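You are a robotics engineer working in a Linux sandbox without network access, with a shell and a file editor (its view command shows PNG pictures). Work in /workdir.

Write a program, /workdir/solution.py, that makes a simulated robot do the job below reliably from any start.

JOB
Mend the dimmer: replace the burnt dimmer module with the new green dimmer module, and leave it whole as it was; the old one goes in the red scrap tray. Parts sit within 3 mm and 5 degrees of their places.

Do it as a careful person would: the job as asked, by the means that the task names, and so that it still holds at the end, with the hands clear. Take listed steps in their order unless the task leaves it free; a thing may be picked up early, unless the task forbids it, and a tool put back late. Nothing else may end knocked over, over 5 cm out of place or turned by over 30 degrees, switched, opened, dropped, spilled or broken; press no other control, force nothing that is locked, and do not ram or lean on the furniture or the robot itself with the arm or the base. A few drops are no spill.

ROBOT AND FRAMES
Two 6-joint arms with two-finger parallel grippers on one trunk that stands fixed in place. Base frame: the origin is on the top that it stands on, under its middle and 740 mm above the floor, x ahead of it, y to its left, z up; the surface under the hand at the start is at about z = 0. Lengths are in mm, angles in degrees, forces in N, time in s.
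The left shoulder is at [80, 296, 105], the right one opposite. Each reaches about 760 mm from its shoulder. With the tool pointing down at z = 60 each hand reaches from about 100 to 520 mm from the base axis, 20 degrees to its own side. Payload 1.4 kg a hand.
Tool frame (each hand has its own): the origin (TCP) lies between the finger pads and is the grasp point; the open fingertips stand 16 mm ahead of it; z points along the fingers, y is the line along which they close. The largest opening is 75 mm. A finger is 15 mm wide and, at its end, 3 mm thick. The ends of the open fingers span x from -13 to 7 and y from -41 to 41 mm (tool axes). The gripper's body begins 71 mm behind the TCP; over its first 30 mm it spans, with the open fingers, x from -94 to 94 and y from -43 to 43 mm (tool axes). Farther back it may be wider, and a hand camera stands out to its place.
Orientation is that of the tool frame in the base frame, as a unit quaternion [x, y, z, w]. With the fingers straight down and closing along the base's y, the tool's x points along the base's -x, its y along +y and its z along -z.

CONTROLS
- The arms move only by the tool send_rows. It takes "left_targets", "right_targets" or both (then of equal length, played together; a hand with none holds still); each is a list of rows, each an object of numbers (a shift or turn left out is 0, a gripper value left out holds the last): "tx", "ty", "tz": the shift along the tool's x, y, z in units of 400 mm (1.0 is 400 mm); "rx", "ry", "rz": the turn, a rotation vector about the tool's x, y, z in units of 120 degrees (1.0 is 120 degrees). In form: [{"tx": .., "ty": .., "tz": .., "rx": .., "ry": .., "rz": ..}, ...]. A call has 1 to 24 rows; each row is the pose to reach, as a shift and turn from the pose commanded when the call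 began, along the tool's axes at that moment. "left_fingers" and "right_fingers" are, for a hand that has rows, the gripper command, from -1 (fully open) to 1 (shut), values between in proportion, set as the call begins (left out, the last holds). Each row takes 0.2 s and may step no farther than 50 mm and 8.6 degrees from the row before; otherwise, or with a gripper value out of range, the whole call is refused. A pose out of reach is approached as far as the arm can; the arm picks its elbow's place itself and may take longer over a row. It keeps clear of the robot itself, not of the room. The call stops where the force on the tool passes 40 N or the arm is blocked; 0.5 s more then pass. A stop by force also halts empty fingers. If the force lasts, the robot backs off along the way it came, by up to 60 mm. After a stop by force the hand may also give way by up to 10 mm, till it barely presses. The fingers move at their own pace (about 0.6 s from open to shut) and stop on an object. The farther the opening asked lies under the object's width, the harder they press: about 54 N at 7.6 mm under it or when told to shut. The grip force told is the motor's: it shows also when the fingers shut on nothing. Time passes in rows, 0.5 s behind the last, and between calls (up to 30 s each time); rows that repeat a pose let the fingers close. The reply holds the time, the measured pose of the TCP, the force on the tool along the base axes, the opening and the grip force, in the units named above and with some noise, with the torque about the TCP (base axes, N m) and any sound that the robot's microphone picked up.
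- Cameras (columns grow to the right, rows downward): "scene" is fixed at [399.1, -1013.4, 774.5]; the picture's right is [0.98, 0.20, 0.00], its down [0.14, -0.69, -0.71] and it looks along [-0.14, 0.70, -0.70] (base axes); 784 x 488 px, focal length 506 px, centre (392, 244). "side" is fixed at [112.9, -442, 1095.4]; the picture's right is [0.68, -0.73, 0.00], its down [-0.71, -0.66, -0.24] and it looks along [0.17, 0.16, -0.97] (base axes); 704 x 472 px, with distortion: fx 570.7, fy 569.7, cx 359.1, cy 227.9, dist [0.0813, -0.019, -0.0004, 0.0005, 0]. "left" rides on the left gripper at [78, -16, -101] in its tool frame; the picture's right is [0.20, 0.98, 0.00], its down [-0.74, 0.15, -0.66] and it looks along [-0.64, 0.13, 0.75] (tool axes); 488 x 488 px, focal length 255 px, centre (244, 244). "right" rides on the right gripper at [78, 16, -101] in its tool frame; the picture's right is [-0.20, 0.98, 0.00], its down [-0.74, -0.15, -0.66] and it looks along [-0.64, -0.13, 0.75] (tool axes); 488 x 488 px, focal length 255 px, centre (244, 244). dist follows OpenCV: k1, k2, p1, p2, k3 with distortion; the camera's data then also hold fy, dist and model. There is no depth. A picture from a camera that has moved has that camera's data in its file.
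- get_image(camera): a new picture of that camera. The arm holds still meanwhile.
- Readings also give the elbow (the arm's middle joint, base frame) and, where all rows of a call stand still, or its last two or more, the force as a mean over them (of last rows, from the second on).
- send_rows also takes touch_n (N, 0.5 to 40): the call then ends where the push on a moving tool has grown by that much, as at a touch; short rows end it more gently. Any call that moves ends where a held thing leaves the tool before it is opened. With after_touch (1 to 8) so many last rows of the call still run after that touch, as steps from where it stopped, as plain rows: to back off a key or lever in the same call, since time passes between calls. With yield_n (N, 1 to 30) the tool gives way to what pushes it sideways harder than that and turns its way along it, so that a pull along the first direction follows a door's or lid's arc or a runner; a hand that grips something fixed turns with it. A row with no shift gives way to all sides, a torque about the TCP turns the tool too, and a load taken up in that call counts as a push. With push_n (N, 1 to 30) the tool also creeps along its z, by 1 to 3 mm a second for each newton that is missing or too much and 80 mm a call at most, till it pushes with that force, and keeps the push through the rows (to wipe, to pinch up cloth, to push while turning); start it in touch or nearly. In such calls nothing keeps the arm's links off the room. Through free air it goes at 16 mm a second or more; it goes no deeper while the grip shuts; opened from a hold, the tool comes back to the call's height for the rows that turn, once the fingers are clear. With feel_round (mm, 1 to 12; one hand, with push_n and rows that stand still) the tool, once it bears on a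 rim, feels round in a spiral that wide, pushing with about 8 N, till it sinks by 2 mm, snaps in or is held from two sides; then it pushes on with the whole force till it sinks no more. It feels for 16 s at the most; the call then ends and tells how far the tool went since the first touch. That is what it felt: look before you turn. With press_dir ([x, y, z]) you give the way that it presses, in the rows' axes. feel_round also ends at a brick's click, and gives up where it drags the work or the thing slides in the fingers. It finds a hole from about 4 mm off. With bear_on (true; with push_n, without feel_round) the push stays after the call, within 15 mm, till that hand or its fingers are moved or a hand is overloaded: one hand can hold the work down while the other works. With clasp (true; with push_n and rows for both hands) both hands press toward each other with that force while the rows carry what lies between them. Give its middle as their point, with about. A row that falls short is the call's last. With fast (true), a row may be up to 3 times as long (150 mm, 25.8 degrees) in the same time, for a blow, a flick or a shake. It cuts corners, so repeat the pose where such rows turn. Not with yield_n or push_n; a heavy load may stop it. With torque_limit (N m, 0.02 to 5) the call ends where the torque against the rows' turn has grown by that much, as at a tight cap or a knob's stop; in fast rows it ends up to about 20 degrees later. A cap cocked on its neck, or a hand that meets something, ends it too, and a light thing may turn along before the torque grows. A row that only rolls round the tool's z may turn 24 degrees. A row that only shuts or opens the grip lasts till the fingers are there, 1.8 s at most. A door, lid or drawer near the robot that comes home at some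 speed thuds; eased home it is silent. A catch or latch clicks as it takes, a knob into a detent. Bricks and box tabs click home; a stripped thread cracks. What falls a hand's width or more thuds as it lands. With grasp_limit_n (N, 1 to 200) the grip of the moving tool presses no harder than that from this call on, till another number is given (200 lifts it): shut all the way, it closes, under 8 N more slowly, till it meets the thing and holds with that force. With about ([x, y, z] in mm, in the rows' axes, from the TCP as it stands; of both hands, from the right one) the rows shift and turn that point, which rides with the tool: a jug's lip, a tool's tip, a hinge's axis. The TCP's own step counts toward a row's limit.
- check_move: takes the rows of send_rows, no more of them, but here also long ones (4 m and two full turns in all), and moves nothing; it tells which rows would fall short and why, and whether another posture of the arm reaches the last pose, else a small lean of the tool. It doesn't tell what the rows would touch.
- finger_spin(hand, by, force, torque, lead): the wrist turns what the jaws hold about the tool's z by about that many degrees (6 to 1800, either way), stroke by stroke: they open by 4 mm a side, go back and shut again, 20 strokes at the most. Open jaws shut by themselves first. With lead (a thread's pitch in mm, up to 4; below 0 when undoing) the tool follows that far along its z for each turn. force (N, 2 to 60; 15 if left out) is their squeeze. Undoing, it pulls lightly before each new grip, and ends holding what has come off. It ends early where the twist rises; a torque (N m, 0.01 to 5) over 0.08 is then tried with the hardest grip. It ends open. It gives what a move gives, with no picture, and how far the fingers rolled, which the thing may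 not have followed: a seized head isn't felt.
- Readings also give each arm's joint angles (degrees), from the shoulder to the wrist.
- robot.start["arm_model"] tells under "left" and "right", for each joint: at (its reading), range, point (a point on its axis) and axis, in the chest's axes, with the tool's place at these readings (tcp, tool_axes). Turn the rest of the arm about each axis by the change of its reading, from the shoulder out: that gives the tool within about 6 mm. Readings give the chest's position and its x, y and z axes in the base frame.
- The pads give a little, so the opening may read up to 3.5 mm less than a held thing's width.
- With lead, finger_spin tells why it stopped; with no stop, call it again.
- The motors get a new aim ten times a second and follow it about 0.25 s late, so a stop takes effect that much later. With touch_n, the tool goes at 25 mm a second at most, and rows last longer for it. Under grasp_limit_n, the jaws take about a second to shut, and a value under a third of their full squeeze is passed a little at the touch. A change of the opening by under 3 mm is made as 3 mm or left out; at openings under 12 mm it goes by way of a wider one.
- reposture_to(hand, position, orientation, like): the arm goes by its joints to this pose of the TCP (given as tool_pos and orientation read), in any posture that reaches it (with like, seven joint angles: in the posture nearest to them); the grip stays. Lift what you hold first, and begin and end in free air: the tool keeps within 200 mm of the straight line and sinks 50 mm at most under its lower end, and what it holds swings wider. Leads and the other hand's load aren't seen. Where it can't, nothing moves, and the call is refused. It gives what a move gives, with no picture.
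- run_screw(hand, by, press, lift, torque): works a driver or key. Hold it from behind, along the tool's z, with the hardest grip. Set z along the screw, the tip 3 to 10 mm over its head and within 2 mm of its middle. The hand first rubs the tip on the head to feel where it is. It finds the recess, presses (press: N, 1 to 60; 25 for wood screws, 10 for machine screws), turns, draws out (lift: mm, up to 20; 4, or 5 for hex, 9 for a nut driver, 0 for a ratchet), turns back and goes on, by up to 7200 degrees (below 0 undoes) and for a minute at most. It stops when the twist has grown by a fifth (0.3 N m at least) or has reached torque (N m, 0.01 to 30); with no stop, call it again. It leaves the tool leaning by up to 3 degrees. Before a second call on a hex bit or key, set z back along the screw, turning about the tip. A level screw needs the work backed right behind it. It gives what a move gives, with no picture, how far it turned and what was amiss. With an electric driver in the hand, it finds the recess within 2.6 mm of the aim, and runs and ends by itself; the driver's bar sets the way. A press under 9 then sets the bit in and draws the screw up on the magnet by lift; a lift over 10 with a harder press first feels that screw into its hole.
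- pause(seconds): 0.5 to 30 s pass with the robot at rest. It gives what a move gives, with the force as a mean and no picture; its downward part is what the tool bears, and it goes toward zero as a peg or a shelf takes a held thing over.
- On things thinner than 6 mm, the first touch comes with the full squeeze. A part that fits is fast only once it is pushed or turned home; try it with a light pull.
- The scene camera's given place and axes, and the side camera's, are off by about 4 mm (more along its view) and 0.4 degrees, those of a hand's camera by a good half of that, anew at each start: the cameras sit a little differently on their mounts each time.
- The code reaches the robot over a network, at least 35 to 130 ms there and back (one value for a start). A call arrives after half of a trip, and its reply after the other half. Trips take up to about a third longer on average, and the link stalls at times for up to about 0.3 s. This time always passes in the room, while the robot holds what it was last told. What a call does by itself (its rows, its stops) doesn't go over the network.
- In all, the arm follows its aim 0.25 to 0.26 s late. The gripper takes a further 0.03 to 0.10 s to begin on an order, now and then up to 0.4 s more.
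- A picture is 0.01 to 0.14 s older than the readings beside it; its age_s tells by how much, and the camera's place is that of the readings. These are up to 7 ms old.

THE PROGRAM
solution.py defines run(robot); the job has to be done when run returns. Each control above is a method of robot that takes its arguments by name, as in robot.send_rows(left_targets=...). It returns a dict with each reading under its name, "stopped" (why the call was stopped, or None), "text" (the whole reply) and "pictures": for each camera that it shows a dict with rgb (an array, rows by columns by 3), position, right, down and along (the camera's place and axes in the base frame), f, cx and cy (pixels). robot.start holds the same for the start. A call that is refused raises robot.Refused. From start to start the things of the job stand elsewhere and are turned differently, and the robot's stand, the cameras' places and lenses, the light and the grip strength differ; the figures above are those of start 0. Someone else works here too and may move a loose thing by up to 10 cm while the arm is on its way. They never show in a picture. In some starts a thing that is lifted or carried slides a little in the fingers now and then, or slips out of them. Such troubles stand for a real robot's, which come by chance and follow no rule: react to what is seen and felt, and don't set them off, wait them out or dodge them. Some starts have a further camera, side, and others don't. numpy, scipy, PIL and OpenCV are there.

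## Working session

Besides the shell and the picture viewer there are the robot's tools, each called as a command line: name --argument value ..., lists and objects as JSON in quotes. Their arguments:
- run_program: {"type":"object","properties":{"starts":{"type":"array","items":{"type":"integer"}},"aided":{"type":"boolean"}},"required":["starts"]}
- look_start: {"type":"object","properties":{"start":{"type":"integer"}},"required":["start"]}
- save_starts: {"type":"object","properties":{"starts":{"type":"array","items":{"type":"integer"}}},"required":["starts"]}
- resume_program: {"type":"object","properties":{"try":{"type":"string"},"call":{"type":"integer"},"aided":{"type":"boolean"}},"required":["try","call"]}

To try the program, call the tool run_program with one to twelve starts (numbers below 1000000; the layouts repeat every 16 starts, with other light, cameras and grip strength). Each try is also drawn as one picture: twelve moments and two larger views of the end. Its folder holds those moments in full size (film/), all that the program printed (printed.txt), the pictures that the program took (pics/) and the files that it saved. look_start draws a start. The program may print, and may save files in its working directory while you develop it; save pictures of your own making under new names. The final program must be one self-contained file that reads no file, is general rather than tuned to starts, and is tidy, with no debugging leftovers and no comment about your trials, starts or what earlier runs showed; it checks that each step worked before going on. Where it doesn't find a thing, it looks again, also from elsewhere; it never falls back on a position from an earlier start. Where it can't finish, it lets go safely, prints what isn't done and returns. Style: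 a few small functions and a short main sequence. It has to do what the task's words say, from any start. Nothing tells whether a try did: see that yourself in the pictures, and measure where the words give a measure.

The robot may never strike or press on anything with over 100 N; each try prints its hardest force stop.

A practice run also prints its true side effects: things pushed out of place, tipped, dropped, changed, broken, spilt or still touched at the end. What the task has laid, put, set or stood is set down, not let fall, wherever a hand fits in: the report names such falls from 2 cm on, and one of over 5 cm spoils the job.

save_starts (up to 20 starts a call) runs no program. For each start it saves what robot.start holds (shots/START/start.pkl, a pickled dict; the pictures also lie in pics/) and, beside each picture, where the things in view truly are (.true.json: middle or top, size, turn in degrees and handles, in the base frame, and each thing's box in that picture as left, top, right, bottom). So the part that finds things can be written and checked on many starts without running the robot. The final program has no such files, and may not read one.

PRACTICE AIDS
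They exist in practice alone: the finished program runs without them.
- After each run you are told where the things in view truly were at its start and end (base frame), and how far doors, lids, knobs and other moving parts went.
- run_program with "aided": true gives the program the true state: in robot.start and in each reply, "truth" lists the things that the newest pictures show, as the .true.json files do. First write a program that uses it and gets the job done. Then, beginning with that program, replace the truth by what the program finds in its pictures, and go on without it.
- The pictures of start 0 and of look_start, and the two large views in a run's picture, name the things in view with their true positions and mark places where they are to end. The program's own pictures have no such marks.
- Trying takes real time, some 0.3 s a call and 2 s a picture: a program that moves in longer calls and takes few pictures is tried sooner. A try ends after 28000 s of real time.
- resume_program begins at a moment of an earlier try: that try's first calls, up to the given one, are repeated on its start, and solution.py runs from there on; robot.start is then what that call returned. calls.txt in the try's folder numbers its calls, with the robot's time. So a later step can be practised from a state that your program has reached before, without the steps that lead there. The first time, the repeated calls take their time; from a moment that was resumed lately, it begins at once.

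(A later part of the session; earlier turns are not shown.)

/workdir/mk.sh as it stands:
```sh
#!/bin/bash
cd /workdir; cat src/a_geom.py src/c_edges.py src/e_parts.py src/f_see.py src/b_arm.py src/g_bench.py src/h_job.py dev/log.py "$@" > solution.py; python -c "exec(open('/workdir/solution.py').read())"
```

```bash
cd /workdir/src; wc -l *.py; cat mk.sh; cat h_job.py
```

```text
   66 a_geom.py
  192 b_arm.py
   71 c_edges.py
   35 e_parts.py
  130 f_see.py
  304 g_bench.py
  415 h_job.py
 1213 total


# ---------------------------------------------------------------- the job

GRASPS = [(turn('z', yaw) @ turn('y', -lean) @ DOWN, toll) for lean, toll in ((0, 0), (20, 20), (35, 35), (50, 75)) for yaw in (0, 180)]
HOLDS = np.array([end @ shift(60.5, 0, EAR) @ turn('z', toward) @ turn('y', lean) @ turn('z', spin - toward) @ DOWN @ inv(TIP)
                  for end in (np.eye(4), HALF) for toward in range(-60, 61, 20) for lean in (25, 32, 40)
                  for spin in (-105, -90, -75, 75, 90, 105)])
TRAY_SPOTS = np.array([flat(x, 0, yaw, FLOOR) for x in (0, -15, 15) for yaw in range(0, 360, 30)])
PULLS = shift(z=[53] * 2 + [29] * 4) @ turn('z', (90, -90, 0, 180, 0, 180)) @ turn('y', [0] * 4 + [-20] * 2) @ DOWN


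def tipped(shape, x, y, z, *rise):
    """A part with its lowest corner at (x, y, z) from that corner's place, and the opposite sides raised."""
    corner = shape.size * (1, 1, 0)
    slope = np.degrees(np.divide(rise, 2 * corner[:2]))
    return shift(*corner + (x, y, z)) @ turn('x', -slope[1]) @ turn('y', slope[0]) @ shift(*-corner)


# Module and cover go in with one corner first; sliding that corner home lines them up with the base.
MODULE_WAY = np.array([tipped(NEW, x, y, RIM + z, rise, rise) for x, y, z, rise in (
    (-3, -3, 4, 6), (-3, -3, -3, 6), (2, 1.5, -3, 6), (5, 3.5, -4, 3), (7, 5, -5, 0), (7, 5, -10, 0))])
COVER_WAY = np.array([tipped(COVER, by, by, RIM + z, 3 * rise, 2 * rise) for by, z, rise in (
    (1.5, 1, 1), (1.5, -5, 1), (-3, -5, 1), (-4, -7, 0))])


class Job(Bench):
    def __init__(self, robot):
        super().__init__(robot)
        self.dimmer, self.tray = Thing('dimmer', WHOLE, EAR + 21), Thing('scrap tray', TRAY, 30)
        self.knob = Thing('knob', KNOB, 19, KNOB_SEAT, WHOLE)
        self.cover = Thing('cover', COVER, 21, EAR, COVERED)
        self.old = Thing('burnt module', OLD, 28, FLOOR, BASE.under(OLD, FLOOR))
        self.new = Thing('new module', NEW, 27, FLOOR, BASE.under(NEW, FLOOR))
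        self.stack([self.old, self.cover, self.knob])
        self.home = self.worker = self.ear = None
        self.whim = 0    # chance in the choice of grasps and places, which grows as a step keeps failing

    def stack(self, parts):
        self.parts, self.dimmer.shape = parts, parts[-1].fitted if parts else BASE

    def carrier(self, thing):
        return next((arm for arm in self.arms if arm.load is thing), None)

    def support(self, thing):
        """What has to be seen in order to grasp a thing, and the thing's pose on that."""
        return (self.dimmer, shift(z=thing.seat)) if thing in self.parts else (thing, np.eye(4))

    def grasps(self, thing, arms):
        """Each way to hold a thing: arm, tool pose on the thing, and a toll for leaning.

        A pull would tip the base, so the knob is taken across it and the cover near the held ear."""
        middle, care = shift(z=thing.grip), .33 if thing in (self.old, self.dimmer) else 1
        if thing is self.knob and thing in self.parts:
            middle = middle @ turn('z', 90)
        if thing is self.cover and thing in self.parts:
            middle = middle @ shift(8 * np.sign(self.ear[0, 3]))
        return [(arm, middle @ grasp, care * toll) for arm in arms for grasp, toll in GRASPS]

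    def choose(self, thing, goals, beside, detour=25):
        """The best arm and grasp; detour is the toll for one that serves at none of the goals."""
        seen, on = self.support(thing)
        arms = [self.holder.other] if self.holder else self.arms
        options = []
        for arm, grasp, toll in self.grasps(thing, arms):
            here = self.room(arm, (level(seen.pose) @ on @ grasp)[None], self.around(seen))[0]
            there = self.room(arm, goals @ grasp, [thing] + beside).max()
            if here > -22 and slack(ik(arm.side, level(seen.pose) @ on @ grasp)) > 2:
                worth = 3 * min(here, 15) + (min(there, 15) if there > 0 else max(there - 15, -detour)) - toll + 3 * (arm is self.worker)
                options.append((worth + self.whim * self.rng.random(), arm, grasp))
        if not options:
            raise Lost(seen)
        log('choose', thing.name, [(round(o[0]), o[1].name) for o in options])
        return max(options, key=lambda option: option[0])[1:]

    def inspect(self, thing):
        """A picture of a thing, by the hand that is over it or else by the one that reaches it best."""
        arm = self.worker
        if arm and norm((arm.pose - thing.pose)[:2, 3]) < 70 and not self.whim:
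            tool = inv(level(thing.pose)) @ arm.pose
        else:
            arm, grasp = self.choose(thing, level(thing.pose)[None], [])
            tool = HOVER @ grasp
        self.use(arm)
        self.locate(arm, thing, tool)
        return arm.picture

    def station(self):
        """A place for the dimmer, an arm and a hold, such that the other arm can pull off knob and cover."""
        here, (free, space) = level(self.dimmer.pose), self.free_places(self.dimmer)
        places, options = np.r_[here[None], free[space > 30]], []
        either = lambda merits: np.minimum(merits[:2].max(0), merits[2:].max(0))
        for worker, holder in (self.arms, self.arms[::-1]):
            room = np.array([self.room(worker, places @ tool, [self.dimmer]) for tool in PULLS])
            at = np.r_[np.zeros(len(HOLDS), int), self.rng.choice(np.r_[0, np.flatnonzero(either(room) > 0)], 120000)]
            hold = HOLDS[np.arange(len(at)) % len(HOLDS)]
            q = ik(holder.side, places[at] @ hold)
            q, at, hold = (each[slack(q) > 10] for each in (q, at, hold))
            aims, lag = pressing(holder.side, q, 26, TIP)
            merit = np.min([3 * slack(aims) - 5, LAG + 15 - lag, 3 * slack(ik(holder.side, places[at] @ HOVER @ hold))], 0)
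            q, at, hold, aims, merit = (each[merit > 0][:3000] for each in (q, at, hold, aims, merit))
            if len(q):
                centres, radii = holder.balls(q, 0)
                gaps = [gap(worker.balls(ik(worker.side, np.array([places[at] @ tool, places[at] @ HOVER @ tool])), 65),
                            (centres, radii + 22 * (radii > 34))).min(0) for tool in PULLS]
                merit = np.min([merit, either(np.minimum(room[:, at], gaps)), self.clearance(holder, q, [self.dimmer], 0),
                                gap(holder.balls(aims, 0), (POSTS[:, :3], POSTS[:, 3])) - 35], 0).clip(max=22)
                worth = merit + 6 * (at == 0) - .01 * norm(places[at, :2, 3] - here[:2, 3], axis=1)
                worth += self.whim * (places[at] @ hold)[:, :2, :3].reshape(-1, 6) @ self.rng.normal(size=6) / 5
                best = (worth - .02 * abs(heading(inv(here) @ places[at]))).argmax()
                options += [(worth[best], places[at[best]], holder, hold[best])] * bool(merit[best] > 0)
                log('station', holder.name, len(q), merit[best], worth[best], untwist(places[at[best]])[[0, 1, 5]], at[best] == 0, hold[best][:3, 2])
        if not options:
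            raise Trouble('no place where both hands can work on the dimmer')
        return max(options, key=lambda option: option[0])[1:]

    def hold(self):
        """Press the base down by an ear, after moving the dimmer to where that can be done."""
        if self.holder and self.holder.force[2] > 12:
            return
        self.let_go()
        if self.home is None:
            self.inspect(self.dimmer)
            self.home = level(self.dimmer.pose)
        place, arm, hold = self.station()
        if self.carrier(self.dimmer) or norm(untwist(inv(place) @ level(self.dimmer.pose))) > 1:
            self.move(self.dimmer, place)
        self.use(arm)
        self.travel(arm, level(self.dimmer.pose) @ HOVER @ hold)
        arm.grip(0)
        self.locate(arm, self.dimmer, HOVER @ hold)
        self.descend(arm, self.dimmer, shift(z=-2) @ hold)
        for force in (6, 18, 25, 26):
            arm.press(force)
        self.holder, self.ear = arm, inv(self.dimmer.pose) @ arm.pose
        if not self.spot(self.look(arm), self.dimmer, 30) or norm((inv(self.dimmer.pose) @ arm.pose - hold)[:3, 3]) > 7:
            raise Trouble("the holding hand is not on the base's ear")
        log('hold', untwist(inv(hold) @ inv(self.dimmer.pose) @ arm.pose), arm.force)
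        self.ear = inv(self.dimmer.pose) @ arm.pose

    def let_go(self):
        arm = self.holder
        if arm:
            self.holder, arm.skew = None, np.eye(4)
            arm.relax()
            arm.glide(shift(z=25) @ arm.pose)
            self.back_off(arm)

    def descend(self, arm, thing, tool):
        """Come down to this tool pose on a thing, with a last look from just above."""
        if self.holder:
            self.holder.skew = thing.pose @ self.ear @ inv(self.holder.pose)
        self.line_up(arm, thing, shift(z=24) @ tool, 3)
        arm.glide(thing.pose @ shift(z=9) @ tool)
        if (arm.pose - thing.pose @ tool)[2, 3] > 16:
            raise Trouble(f'the fingers do not pass the {thing.name}')
        arm.glide(thing.pose @ tool)

    def take(self, thing, goals, beside, detour=25):
        """Grasp a thing and lift it, pulling it off if it sits on the dimmer."""
        arm, grasp = self.choose(thing, goals, beside, detour)
        seen, on = self.support(thing)
        self.worker = arm
        self.use(arm)
        arm.grip(min(75, 2 * thing.shape.size[1] + 24))
        self.locate(arm, seen, HOVER @ on @ grasp)
        self.descend(arm, seen, on @ grasp)
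        arm.grip(0)
        log('take', thing.name, arm.name, arm.width, untwist(inv(grasp) @ inv(seen.pose @ on) @ arm.pose))
        if abs(arm.width + 1 - 2 * thing.shape.size[1]) > 4:
            raise Trouble(f'the grasp of the {thing.name} failed')
        start, thing.pose = arm.pose, seen.pose @ on
        if thing in self.parts:
            if thing not in (self.old, self.new):
                self.pull(arm, thing)
            self.stack(self.parts[:-1])
        else:
            self.bare = self.without(thing)
            self.things.remove(thing)
        arm.load, arm.held = thing, inv(start) @ thing.pose
        arm.held[1, 3] = 0
        lift = max(35, self.dimmer.shape.size[2] + 15 - on[2, 3]) if seen is not thing else 35
        arm.glide(shift(z=max(lift, arm.pose[2, 3] - start[2, 3])) @ start)
        self.look(arm)
        return arm

    def pull(self, arm, thing):
        start, arm.heard = arm.pose, ''
        for height in range(8, 90, 8):
            try:
                arm.run([ik(arm.side, shift(z=height) @ start)], 4)
            except Trouble:
                if 'pop' not in arm.heard:
                    raise
            log('  pull', height, (arm.pose - start)[:3, 3], arm.force, self.holder.force, arm.heard)
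            if 'pop' in arm.heard:
                return
            if arm.force[2] < -32 or arm.pose[2, 3] > start[2, 3] + 28:
                break
        arm.run([ik(arm.side, start)], 4)
        raise Trouble(f'the {thing.name} did not come off')

    def release(self, arm):
        """Let go of the load and rise; returns it."""
        thing = arm.load
        arm.relax()
        thing.pose = arm.pose @ arm.held
        arm.grip(min(75, arm.width + 18))
        arm.load, arm.held = None, np.eye(4)
        arm.glide(shift(z=20) @ arm.pose, HOVER @ arm.pose, pace=12)
        return thing

    def set_down(self, arm, place, lift=35):
        """Carry the load over this place, lower it until it stands, and let go."""
        tool = place @ inv(arm.held)
        self.travel(arm, shift(z=lift) @ tool)
        arm.glide(shift(z=10) @ tool)
        for _ in range(8):
            height = arm.pose[2, 3]
            arm.run([ik(arm.side, shift(z=-6) @ fk(arm.side, arm.goal))], 3)
            log('  lower', (arm.pose - tool)[:3, 3], arm.force)
            if height - arm.pose[2, 3] < 3 < arm.force[2]:
                break
        self.things.append(self.release(arm))

    def parking(self, arm, goals, beside):
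        """A place near by for the load, and how well an arm could take it on from there to one of the goals."""
        thing, grasp = arm.load, inv(arm.held)
        thing.pose = level(arm.pose @ arm.held)
        places, space = self.free_places(thing)
        merit = np.minimum(self.room(arm, places @ grasp, [thing]), space - 15)
        places, merit = places[merit > 0], merit[merit > 0]
        if not len(places):
            raise Trouble(f'no place for the {thing.name}')
        arm.load, holder, self.holder = None, self.holder, None
        onward = np.max([np.minimum(self.room(then, places @ tool, [thing]), room) - toll / 2 if room > -20 else 0 * merit - 200
                         for then, tool, toll in self.grasps(thing, self.arms)
                         for room in [self.room(then, goals @ tool, [thing] + beside).max()]], 0)
        arm.load, self.holder = thing, holder
        merit = 1.5 * merit.clip(max=30) + onward.clip(max=25) + onward.clip(max=0)
        merit -= .05 * norm(places[:, :2, 3] - thing.pose[:2, 3], axis=1) + .03 * abs(heading(inv(thing.pose) @ places))
        log('park', thing.name, merit.max(), onward[merit.argmax()], untwist(places[merit.argmax()]))
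        return places[merit.argmax()], onward[merit.argmax()]

    def bring(self, thing, goals, beside, need=0):
        """Get a thing into a hand that reaches one of the goals, by way of the bench if that helps."""
        for detour in (25, 150, 150):
            arm = self.carrier(thing) or self.take(thing, goals, beside, detour)
            self.let_go()
            self.use(arm)
            room = self.room(arm, goals @ inv(arm.held), [thing] + beside)
            place, onward = self.parking(arm, goals, beside) if room.max() < need else (None, 0)
            if room.max() >= min(need, max(onward - 15, -20)):
                return arm, (room.clip(max=25) - np.linspace(0, 5, len(goals))).argmax()
            self.set_down(arm, place)
        raise Trouble(f'no arm can bring the {thing.name} to its place')

    def move(self, thing, place):
        arm, _ = self.bring(thing, place[None], [])
        self.set_down(arm, place)

    def take_off(self, part):
        seat = lambda: (level(self.dimmer.pose) @ shift(z=part.seat))[None]
        if part in self.parts:
            self.hold()
            self.take(part, seat(), [self.dimmer])
        if self.carrier(part):
            arm = self.carrier(part)
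            self.set_down(arm, self.parking(arm, seat(), [self.dimmer])[0])

    def scrap(self):
        """Take the burnt module out, set it down in the tray, and check that something shows in there."""
        self.let_go()
        if self.old not in self.things or self.tray not in self.around(self.old):
            arm, best = self.bring(self.old, level(self.tray.pose) @ TRAY_SPOTS, [self.tray])
            self.locate(arm, self.tray, TRAY_SPOTS[best] @ inv(arm.held) @ shift(z=-85))
            self.set_down(arm, self.tray.pose @ TRAY_SPOTS[best], 45)
        picture = self.inspect(self.tray)
        inside = picture.classes(self.tray.pose, np.mgrid[-54:55:4, -40:41:4, 29:30].reshape(3, -1).T)
        log('tray', np.mean(~np.isin(inside, (0, RED))), np.mean(inside > 0))
        if np.mean(~np.isin(inside, (0, RED))) < .03:
            raise Lost(self.old)
        self.things.remove(self.old)

    def insert(self, arm, way, tolerance, entered):
        """Line the load up at the first pose of the way, follow the rest, and try again until it has entered."""
        bias = np.zeros(2)
        for _ in range(8):
            self.line_up(arm, self.dimmer, shift(*bias) @ way[0], tolerance)
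            arm.glide(*self.dimmer.pose @ shift(*bias) @ way[1:] @ inv(arm.held), pace=3)
            reached = self.offset(arm, self.dimmer)
            if reached[2, 3] < entered:
                return
            bias = (bias - .4 * reached[:2, 3]).clip(-1.5, 1.5)
            arm.relax()
        raise Trouble(f'the {arm.load.name} does not go in')

    def snap(self, arm):
        arm.heard = ''
        for force in (5, 11, 16, 21, 25, 29, 32):
            arm.press(force)
            log('  press', force, arm.force, arm.heard)
            if 'snap' in arm.heard:
                return
        raise Trouble(f'the {arm.load.name} did not snap home')

    def put_on(self, part):
        """Fit a part to the dimmer and check that it sits in its place."""
        if part not in self.parts:
            seats = shift(z=part.seat) @ turn('z', [0, 180] if part is self.new else [0])
            arm, best = self.bring(part, level(self.dimmer.pose) @ seats, [self.dimmer], 20 * (part is self.new))
            above = shift(z=self.dimmer.shape.size[2] + 20 - part.seat) @ seats[best]
            self.locate(arm, self.dimmer, above @ inv(arm.held), VIEWS[1:] if part is self.cover else VIEWS)
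            self.travel(arm, self.dimmer.pose @ above @ inv(arm.held))
            if part is self.new:
                facing = turn('z', 180 * (arm.held[0, 0] > 0))
                self.insert(arm, seats[best] @ shift(z=-FLOOR) @ facing @ MODULE_WAY @ facing, 1.5, FLOOR + 3)
            elif part is self.cover:
                self.insert(arm, shift(z=(RIM + 13, RIM + 3)), .7, RIM + 6.5)
                arm.glide(*self.dimmer.pose @ COVER_WAY @ inv(arm.held), pace=3)
                log('corner', untwist(self.offset(arm, self.dimmer)))
                self.snap(arm)
            else:
                self.insert(arm, shift(z=(SHAFT + 2.5, SHAFT - 6)), .6, SHAFT - 3)
                self.snap(arm)
            self.release(arm)
            self.stack(self.parts + [part])
        self.check(part)

    def check(self, part):
        picture = self.inspect(self.dimmer)
        seat = self.dimmer.pose @ shift(z=part.seat)
        found, share = best_fit(picture, part.shape, seat)
        log('check', part.name, share, untwist(inv(seat) @ found), picture=(picture, part.shape, found))
        miss = untwist(inv(seat) @ found)
        if share < .6 or miss[2] > 3 or abs(miss).max() > 4.5:
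            if part is self.new:
                self.stack(self.parts[:-1])
                self.things.append(part)
            raise Trouble(f'the {part.name} does not sit in its place')

    def put_back(self):
        if self.carrier(self.dimmer) or norm(untwist(inv(self.home) @ level(self.dimmer.pose))) > 25:
            self.move(self.dimmer, self.home)

    def recover(self):
        """After a mishap: ease off, lift the working hand, and note a load that has been lost."""
        for arm in self.arms:
            if arm is self.holder:
                continue
            if arm.load and arm.width < 2 * arm.load.shape.size[1] - 6:
                thing, arm.load.pose = arm.load, level(arm.pose @ arm.held)
                if self.dimmer in self.around(thing):
                    thing.pose = shift(z=min(self.dimmer.shape.size[2], thing.seat + 10)) @ thing.pose
                self.things.append(thing)
                arm.load, arm.held = None, np.eye(4)
            if arm.pose[2, 3] < 80:
                arm.relax()
                if not arm.load and arm.width > 10:
                    arm.grip(min(75, arm.width + 18))
                arm.glide(shift(z=95 - arm.pose[2, 3]) @ arm.pose)
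            if not arm.load:
                arm.grip(75)
        self.let_go()

    def attempt(self, step, *things):
        """Whether the step worked, within a few tries."""
        trouble = None
        for count in range(8):
            self.whim = 15 * max(0, count - 1)
            try:
                if trouble:
                    self.recover()
                if count in (3, 6):
                    self.empty_hands()
                if isinstance(trouble, Lost):
                    self.sweep(trouble.thing)
                step(*things)
                return True
            except (Trouble, ValueError, self.robot.Refused) as error:
                trouble = error
                print('trouble:', trouble)
                log('TROUBLE', trouble)
        return False

    def empty_hands(self):
        self.let_go()
        for arm in self.arms:
            if arm.load:
                self.set_down(arm, self.parking(arm, level(arm.pose @ arm.held)[None], [])[0])

    def finish(self):
        """Set down whatever is held and take both hands away."""
        self.empty_hands()
        for arm in self.arms:
            self.rest(arm)


def run(robot):
    job = Job(robot)
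    steps = [('find the things', job.survey, [job.tray, job.dimmer, job.new]),
             ('take the knob off', job.take_off, job.knob),
             ('take the cover off', job.take_off, job.cover),
             ('put the burnt module in the tray', job.scrap),
             ('fit the new module', job.put_on, job.new),
             ('fit the cover', job.put_on, job.cover),
             ('fit the knob', job.put_on, job.knob),
             ('put the dimmer back', job.put_back)]
    while steps and (log('STEP', steps[0][0]) or job.attempt(*steps[0][1:])):
        steps.pop(0)
    if steps:
        print('not done:', ', '.join(step[0] for step in steps))
        job.attempt(job.recover)
    if not job.attempt(job.finish):
        print('not done: take the hands away')cat: mk.sh: No such file or directory
```

```bash
cd /workdir/src; cat g_bench.py
```

```text
# ---------------------------------------------------------------- the bench: what lies where, and keeping clear of it

POSTS = np.array([(25 - .35 * z, 0, z, 24) for z in range(90, 600, 25)] + [(15, 0, z, 40) for z in (15, 55)]
                 + [(-145, 40 * s, 665, 65) for s in BOTH] + [(60, 300 * s, z, 48) for s in BOTH for z in (60, 105)]
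                 + [(60, y * s, 30, 36) for s in BOTH for y in (220, 300, 380)])
CELL, CORNER = 10, np.array([-300, -900])
CELLS = np.dstack([*np.mgrid[:120, :180] * CELL + CORNER[:, None, None], np.zeros((120, 180))])
HOVER = shift(z=60)
SLIDES = [shift(x, 0, z) @ turn('y', swung) for swung, x, z in sorted(
    product((0, -9, 9), range(-8, 9, 4), range(-4, 17, 4)), key=norm)]
VIEWS = ((0, 0, 0), (0, 65, 0), (0, -65, 0), (90, 0, 0), (0, 60, 45), (0, -60, 45), (90, 0, 45), (-80, 0, 0))


class Thing:
    """grip is the height of the tool's origin in a grasp; seat and fitted tell how a part sits on the dimmer."""

    def __init__(self, name, shape, grip=0, seat=0, fitted=None):
        self.name, self.shape, self.grip, self.seat, self.fitted = name, shape, grip, seat, fitted
        self.pose = None


def tucked(swing, lift):
    return np.array([swing, lift, 95, 70, 0, 0.])


def gap(one, other):
    (a, ra), (b, rb) = one, other
    square = (a ** 2).sum(-1)[..., :, None] + (b ** 2).sum(-1)[..., None, :] - 2 * a @ np.swapaxes(b, -1, -2)
    return (np.sqrt(square.clip(0)) - ra[:, None] - rb).min((-1, -2))


def outside(thing, points):
    """How far the points lie outside the thing's hull."""
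    return (apply(inv(thing.pose), points) @ thing.shape.hull[:, :3].T - thing.shape.hull[:, 3]).max(-1)


def cell(grid, points):
    at = ((points[..., :2] - CORNER) / CELL + .5).clip(0, np.array(grid.shape) - 1).astype(int)
    return grid[at[..., 0], at[..., 1]]


class Bench:
    def __init__(self, robot):
        self.robot, self.arms = robot, [Arm(robot, 'left'), Arm(robot, 'right')]
        self.arms[0].other, self.arms[1].other = self.arms[::-1]
        self.leaflet = Thing('leaflet', LEAFLET)
        self.things, self.holder, self.rng = [], None, np.random.default_rng(0)
        self.bare, self.shown = np.zeros((2, *CELLS.shape[:2]), bool)
        self.heights = self.wall = None
        self.free_air = np.vstack([arm.balls(arm.q, arm.width)[0] for arm in self.arms])

    def note(self, picture, arm=None):
        """Leave the robot out of a picture and note where it shows bare bench."""
        picture.hide_balls(POSTS[:, :3], POSTS[:, 3])
        for each in self.arms:
            if each is not arm:
                picture.hide_balls(*each.balls(each.q, each.width))
        near = norm(CELLS - picture.pose[:3, 3], axis=-1) < (330 if arm else 2000)
        classes = picture.classes(np.eye(4), CELLS) * near
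        self.bare, self.shown = self.bare | (classes == BENCH), self.shown | (classes > 0)
        return picture

    def chart(self):
        """Reckon with clutter wherever no bare bench was seen, and with a wall behind the leaflet where the bench ends."""
        known = np.any([self.bare] + [outside(thing, CELLS) < 50 for thing in self.things], 0)
        self.heights = 60 * cv2.dilate(np.uint8(~known), np.ones((5, 5), 'u1'))
        ways = (self.leaflet.pose @ turn('z', np.arange(-20, 21, 2)))[:, :3, 1]
        bench = CELLS[cv2.erode(np.uint8(self.bare), np.ones((5, 5), 'u1'), borderValue=0) > 0]
        least = (np.r_[self.free_air, apply(self.leaflet.pose, LEAFLET.corners)] @ ways.T).max(0)
        depths = np.sort(np.r_[[least], np.maximum(bench @ ways.T, least)], 0)
        ends = np.where(np.diff(depths, axis=0, append=np.inf) > 25, depths, np.inf)
        self.wall = ways, ends.min(0) + 20

    def look(self, arm):
        """A hand picture, with the load left out."""
        picture = self.note(arm.look(), arm)
        self.chart()
        if arm.load:
            self.follow(arm, picture)
            shape = arm.load.shape
            picture.hide(arm.pose @ arm.held, np.r_[shape.rim, shape.marks][:, :3] * (1.04, 1.04, 1))
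        return picture

    def follow(self, arm, picture):
        """Find anew how the load lies in the fingers, between which it may have slid."""
        shape, best = arm.load.shape, (0, arm.held)
        if arm.width < 2 * shape.size[1] - 6:
            raise Trouble(f'the {arm.load.name} has left the fingers')
        for count, slide in enumerate(SLIDES):
            found, share = fit(picture, shape, arm.pose @ slide @ arm.held, (6, 4, 3, 2, 2))
            if share > best[0] and abs((inv(arm.pose) @ found)[1, 3]) < 2.5:
                best = share, inv(arm.pose) @ found
            if best[0] > (.88 if count < 8 else .65):
                break
        log('  held', arm.load.name, best[0], best[1][:3, 3], untwist(inv(arm.held) @ best[1]), **(dict(picture=(picture, shape, arm.pose @ best[1])) if best[0] < .65 else {}))
        if best[0] > (.88 if shape is OLD else .6):
            arm.held = best[1]
        elif shape is not OLD:
            raise Trouble(f'the {arm.load.name} is not clearly seen in the fingers')

    def survey(self, wanted):
        """Find these things roughly, from the first pictures and from more with the arms drawn back."""
        fixed = [name for name in ('scene', 'side') if name in self.robot.start['pictures']]
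        pictures = [self.note(Picture(self.robot.start['pictures'][name])) for name in fixed]
        pictures += [self.note(arm.picture, arm) for arm in self.arms]
        leaflet = self.leaflet
        leaflet.pose, _ = search(pictures, LEAFLET, (350, 0), (420, 750))
        self.things = [leaflet]
        self.chart()
        for arm in self.arms:
            self.rest(arm)
        pictures += [self.note(Picture(self.robot.get_image(camera=name)['pictures'][name])) for name in fixed]
        self.things, doubtful = [], []
        for thing in [leaflet] + wanted:
            thing.pose, score = search(pictures, thing.shape, (350, 0), (420, 750))
            log('survey', thing.name, score, untwist(thing.pose))
            self.things.append(thing)
            doubtful += [thing] * bool(score < .3 and thing is not leaflet)
            for picture in pictures:
                picture.hide(thing.pose, LEAFLET.rim[::9, :3] if thing is leaflet else thing.shape.corners)
        self.chart()
        self.explore()
        for thing in doubtful:
            self.sweep(thing)

    def clearance(self, arm, q, beside=(), opening=75):
        """The least gap round the arm at each q; the fingers may come close to the things beside them."""
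        centres, radii = balls = arm.balls(q, opening)
        other = arm.other
        gaps = [gap(balls, (POSTS[:, :3], POSTS[:, 3])) - 20]
        if other is self.holder or not beside:
            gaps.append(gap(balls, other.balls(other.q, other.width)) - (0 if other is self.holder else 15))
        apart = [outside(thing, centres) - radii - 20 * (thing.shape is LEAFLET) for thing in self.things if thing not in beside]
        floor = centres[..., 2] - radii - (0 if beside else cell(self.heights, centres))
        if beside:
            floor = floor[..., np.r_[8:26, -10:0]] + 10
        wall = (self.wall[1] - centres @ self.wall[0].T).min(-1) - radii
        return np.min(gaps + [each.min(-1) for each in apart + [floor, wall]], 0)

    def room(self, arm, tools, beside):
        """How well the arm can work at these tool poses and above them: up to 40, below 0 if it can't."""
        q = ik(arm.side, np.array([tools, HOVER @ tools]))
        room = np.minimum(3 * slack(q).min(0) - 6, 40)
        able = room > 0
        if able.any():
            room[able] = np.minimum(room[able], self.clearance(arm, q[:, able], beside).min(0))
        return room

    def travel(self, arm, goal):
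        """Go to a tool pose or to joint angles by a short way that keeps clear."""
        start, goal = arm.q, ik(arm.side, goal) if goal.shape == (4, 4) else goal
        routes = np.array([np.linspace(start, goal, 4), [start, tucked(start[0], -35), tucked(goal[0], -35), goal]])
        for spread in (20, 20, 12, 12, 6, 0):
            q = np.linspace(routes[:, :-1], routes[:, 1:], 14, axis=2)
            gaps = self.clearance(arm, q, opening=arm.width)
            need = max(gaps[0, (0, -1), (0, -1)].min(), -30)
            lengths = norm(np.diff(routes, axis=1) * (1, 1, 1, .4, .4, .2), axis=-1)
            heights = (fk(arm.side, q)[..., 2, 3] - 100).clip(0) * bool(arm.load)
            best = (lengths * (1 + ((25 - gaps).clip(0) ** 2 / 25 + heights / 25).mean(-1))).sum(1).argmin()
            route, least = routes[best], gaps[best].min()
            if not spread or least > min(25, need - 2) and (best == 0 or len(routes) > 2):
                break
            noise = self.rng.normal(size=(60, 4, 6)) * self.rng.uniform(.3, 1.5, (60, 1, 1)) * (.6, 1, 1, .5, .3, .3) * spread
            noise[..., 3] -= (noise[..., 1] + noise[..., 2]) / 2
            routes = np.r_[route[None], (routes[:2].repeat(30, 0) if len(routes) == 2 else route) + noise * np.c_[[0, 1, 1, 0]]]
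            routes[:, 1:3] = routes[:, 1:3].clip(*(LIMITS + (2, -2)).T)
        log('  travel', arm.name, 'spread', spread, 'least', least, 'ends', need, 'high', heights[best].max())
        if least < min(0, need - 15):
            raise Trouble(f'no clear way for the {arm.name} arm')
        arm.run(route[1:], 24 if arm.load else 32)

    def back_off(self, arm):
        """Step into the most room while the arm is close to something."""
        ways = turn('z', np.arange(0, 360, 20)[:, None]) @ turn('y', (0, -35, -70))
        for _ in range(4):
            steps = np.r_[[arm.q], ik(arm.side, shift(*30 * ways[..., :3, 0].reshape(-1, 3).T) @ arm.pose)]
            gaps = np.minimum(self.clearance(arm, steps, opening=arm.width), 10 * slack(steps))
            if gaps[0] > min(15, gaps.max() - 3):
                return
            arm.run([steps[gaps.argmax()]], 12)

    def rest(self, arm):
        q = np.array([tucked(swing * arm.side, lift) for swing in range(-30, 91, 10) for lift in (-20, -45)])
        q = q[(self.clearance(arm, q).clip(max=45) - .2 * abs(q[:, 0] - 60 * arm.side) + .2 * q[:, 1]).argmax()]
        if abs(q - arm.q).max() > 5:
            self.back_off(arm)
            self.travel(arm, q)

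    def use(self, arm):
        """Make way for this arm."""
        if arm.other is not self.holder:
            self.rest(arm.other)

    def around(self, thing):
        """The thing, and what it lies on or in."""
        return [each for each in self.things if each is thing or outside(each, level(thing.pose)[None, :3, 3]) < 10]

    def spot(self, picture, thing, span=150):
        """Update the thing's pose from a hand picture, if it shows the thing within span of its last place."""
        reaches = 12, 8, 6, 4, 3, 2, 2
        found, share = fit(picture, thing.shape, thing.pose)
        if share < .88:
            found, share = best_fit(picture, thing.shape, thing.pose, reaches=reaches)
        if share < .88:
            for each in self.things:
                if each not in self.around(thing) + [self.leaflet] and each.shape.colour == thing.shape.colour:
                    picture.hide(each.pose, each.shape.corners)
            guess, score = search([picture], thing.shape, thing.pose[:3, 3], (span, span), 12)
            swivel = heading(inv(guess) @ thing.pose)
            guess = guess @ turn('z', swivel if thing.shape is KNOB else 180 * round(swivel / 180))
            elsewhere = best_fit(picture, thing.shape, guess, reaches=reaches)
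            if score > .12 and elsewhere[1] > share + .1 * (share > .75):
                found, share = elsewhere
        log('  spot', thing.name, share, untwist(found), picture=(picture, thing.shape, found))
        if share > .75 and found[2, 2] > .92 and -20 < found[2, 3] < 55:
            thing.pose = found
            return True

    def locate(self, arm, thing, tool, views=VIEWS):
        """See a thing with the hand camera, from this tool pose over it or else from near by."""
        last = level(thing.pose)
        for x, y, z in views:
            q = ik(arm.side, level(last @ tool) @ shift(-x, y, z) @ inv(level(last @ tool)) @ last @ tool)
            if slack(q) > 0 and (x == y == 0 or self.clearance(arm, q) > 5):
                self.travel(arm, q)
                if self.spot(self.look(arm), thing):
                    return self.unmoved(thing, last, 40)
        raise Lost(thing)

    def unmoved(self, thing, last, limit):
        if norm((thing.pose - last)[:2, 3]) > limit or abs(heading(inv(last) @ thing.pose)) > limit / 2:
            raise Trouble(f'the {thing.name} has moved')

    def offset(self, arm, thing):
        """The pose of the load, or else of the tool, relative to a thing whose slope is known, from a new picture."""
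        picture, last = self.look(arm), thing.pose
        found, share = best_fit(picture, thing.shape, last, doubt=(10, 10, 10, .03, .03, 3))
        log('  offset', share, untwist(inv(found) @ arm.pose @ arm.held), arm.force, picture=(picture, thing.shape, found))
        if share > .8:
            thing.pose = found
        elif not self.spot(picture, thing):
            raise Trouble(f'the {thing.name} is not where it was seen')
        self.unmoved(thing, last, 18)
        return inv(thing.pose) @ arm.pose @ arm.held

    def line_up(self, arm, thing, goal, tolerance):
        """Bring the load, or else the tool, to this pose relative to a thing."""
        aim = thing.pose @ goal
        if norm((aim - arm.pose @ arm.held)[:2, 3]) > 12:
            self.travel(arm, shift(z=max(15, (arm.pose @ arm.held - aim)[2, 3])) @ aim @ inv(arm.held))
        for gain in (1, .6, .5, .4, .4, .4):
            arm.settle(aim @ inv(arm.held))
            miss = untwist(inv(self.offset(arm, thing)) @ goal)
            log('    miss', miss)
            if norm(miss[:2]) < tolerance and abs(miss[2]) < tolerance + 2 and abs(miss[5]) < tolerance + .4:
                return
            aim = aim @ twist(miss * gain)

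    def overlooks(self, near):
        """Arms and postures from which a hand camera overlooks the bench, the nearest to this pose first."""
        views = [(arm, np.array([swing * arm.side, lift, bend, 178 - lift - bend, 0, 0]))
                 for arm in self.arms if arm is not self.holder
                 for swing in range(-60, 121, 30) for lift, bend in ((-10, 118), (25, 76))]
        return sorted(views, key=lambda view: norm((fk(view[0].side, view[1]) - near)[:2, 3]))

    def explore(self):
        """Look at what no picture has shown of the bench in front of the trunk."""
        for arm, q in self.overlooks(shift(280))[:6]:
            under = norm(CELLS - level(fk(arm.side, q))[:3, 3], axis=-1) < 120
            if self.shown[under].mean() < .8 and self.clearance(arm, q) > 10:
                log('explore', arm.name, q, self.shown[under].mean())
                self.use(arm)
                self.travel(arm, q)
                self.look(arm)

    def sweep(self, thing):
        """Look for a thing with both hand cameras, all over their reach."""
        last = thing.pose
        for arm, q in self.overlooks(last):
            if self.clearance(arm, q, [thing]) > 10:
                self.use(arm)
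                self.travel(arm, q)
                thing.pose = flat(*arm.pose[:2, 3], heading(last))
                if self.spot(self.look(arm), thing, 220):
                    return
                thing.pose = last
        raise Trouble(f'the {thing.name} is nowhere to be seen')

    def without(self, thing):
        """The bench that is bare once the thing is gone from it."""
        within = cv2.morphologyEx(np.uint8(self.bare), cv2.MORPH_CLOSE, np.ones((15, 15), 'u1'), borderValue=0) > 0
        return self.bare | within & (outside(thing, CELLS) < 50) & (thing in self.things)

    def free_places(self, thing):
        """Poses on bare bench for the thing, and the space that it would have round it."""
        posts = gap((CELLS[..., None, :], np.zeros(1)), (POSTS[:, :3], POSTS[:, 3])) - 20
        others = np.min([posts] + [outside(each, CELLS) for each in self.things if each is not thing], 0)
        space = np.minimum(cv2.distanceTransform(np.uint8(self.without(thing)), cv2.DIST_L2, 3) * CELL + 15, others)
        x, y = CELLS[::3, ::3][space[::3, ::3] > 15 + thing.shape.size[1]].T[:2]
        near = (np.hypot(x - 60, abs(y) - 300) < 520) & (x > 50)
        places = flat(x[near, None], y[near, None], np.arange(0, 360, 30)).reshape(-1, 4, 4)
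        return places, cell(space, apply(places, thing.shape.corners)).min(-1)
```

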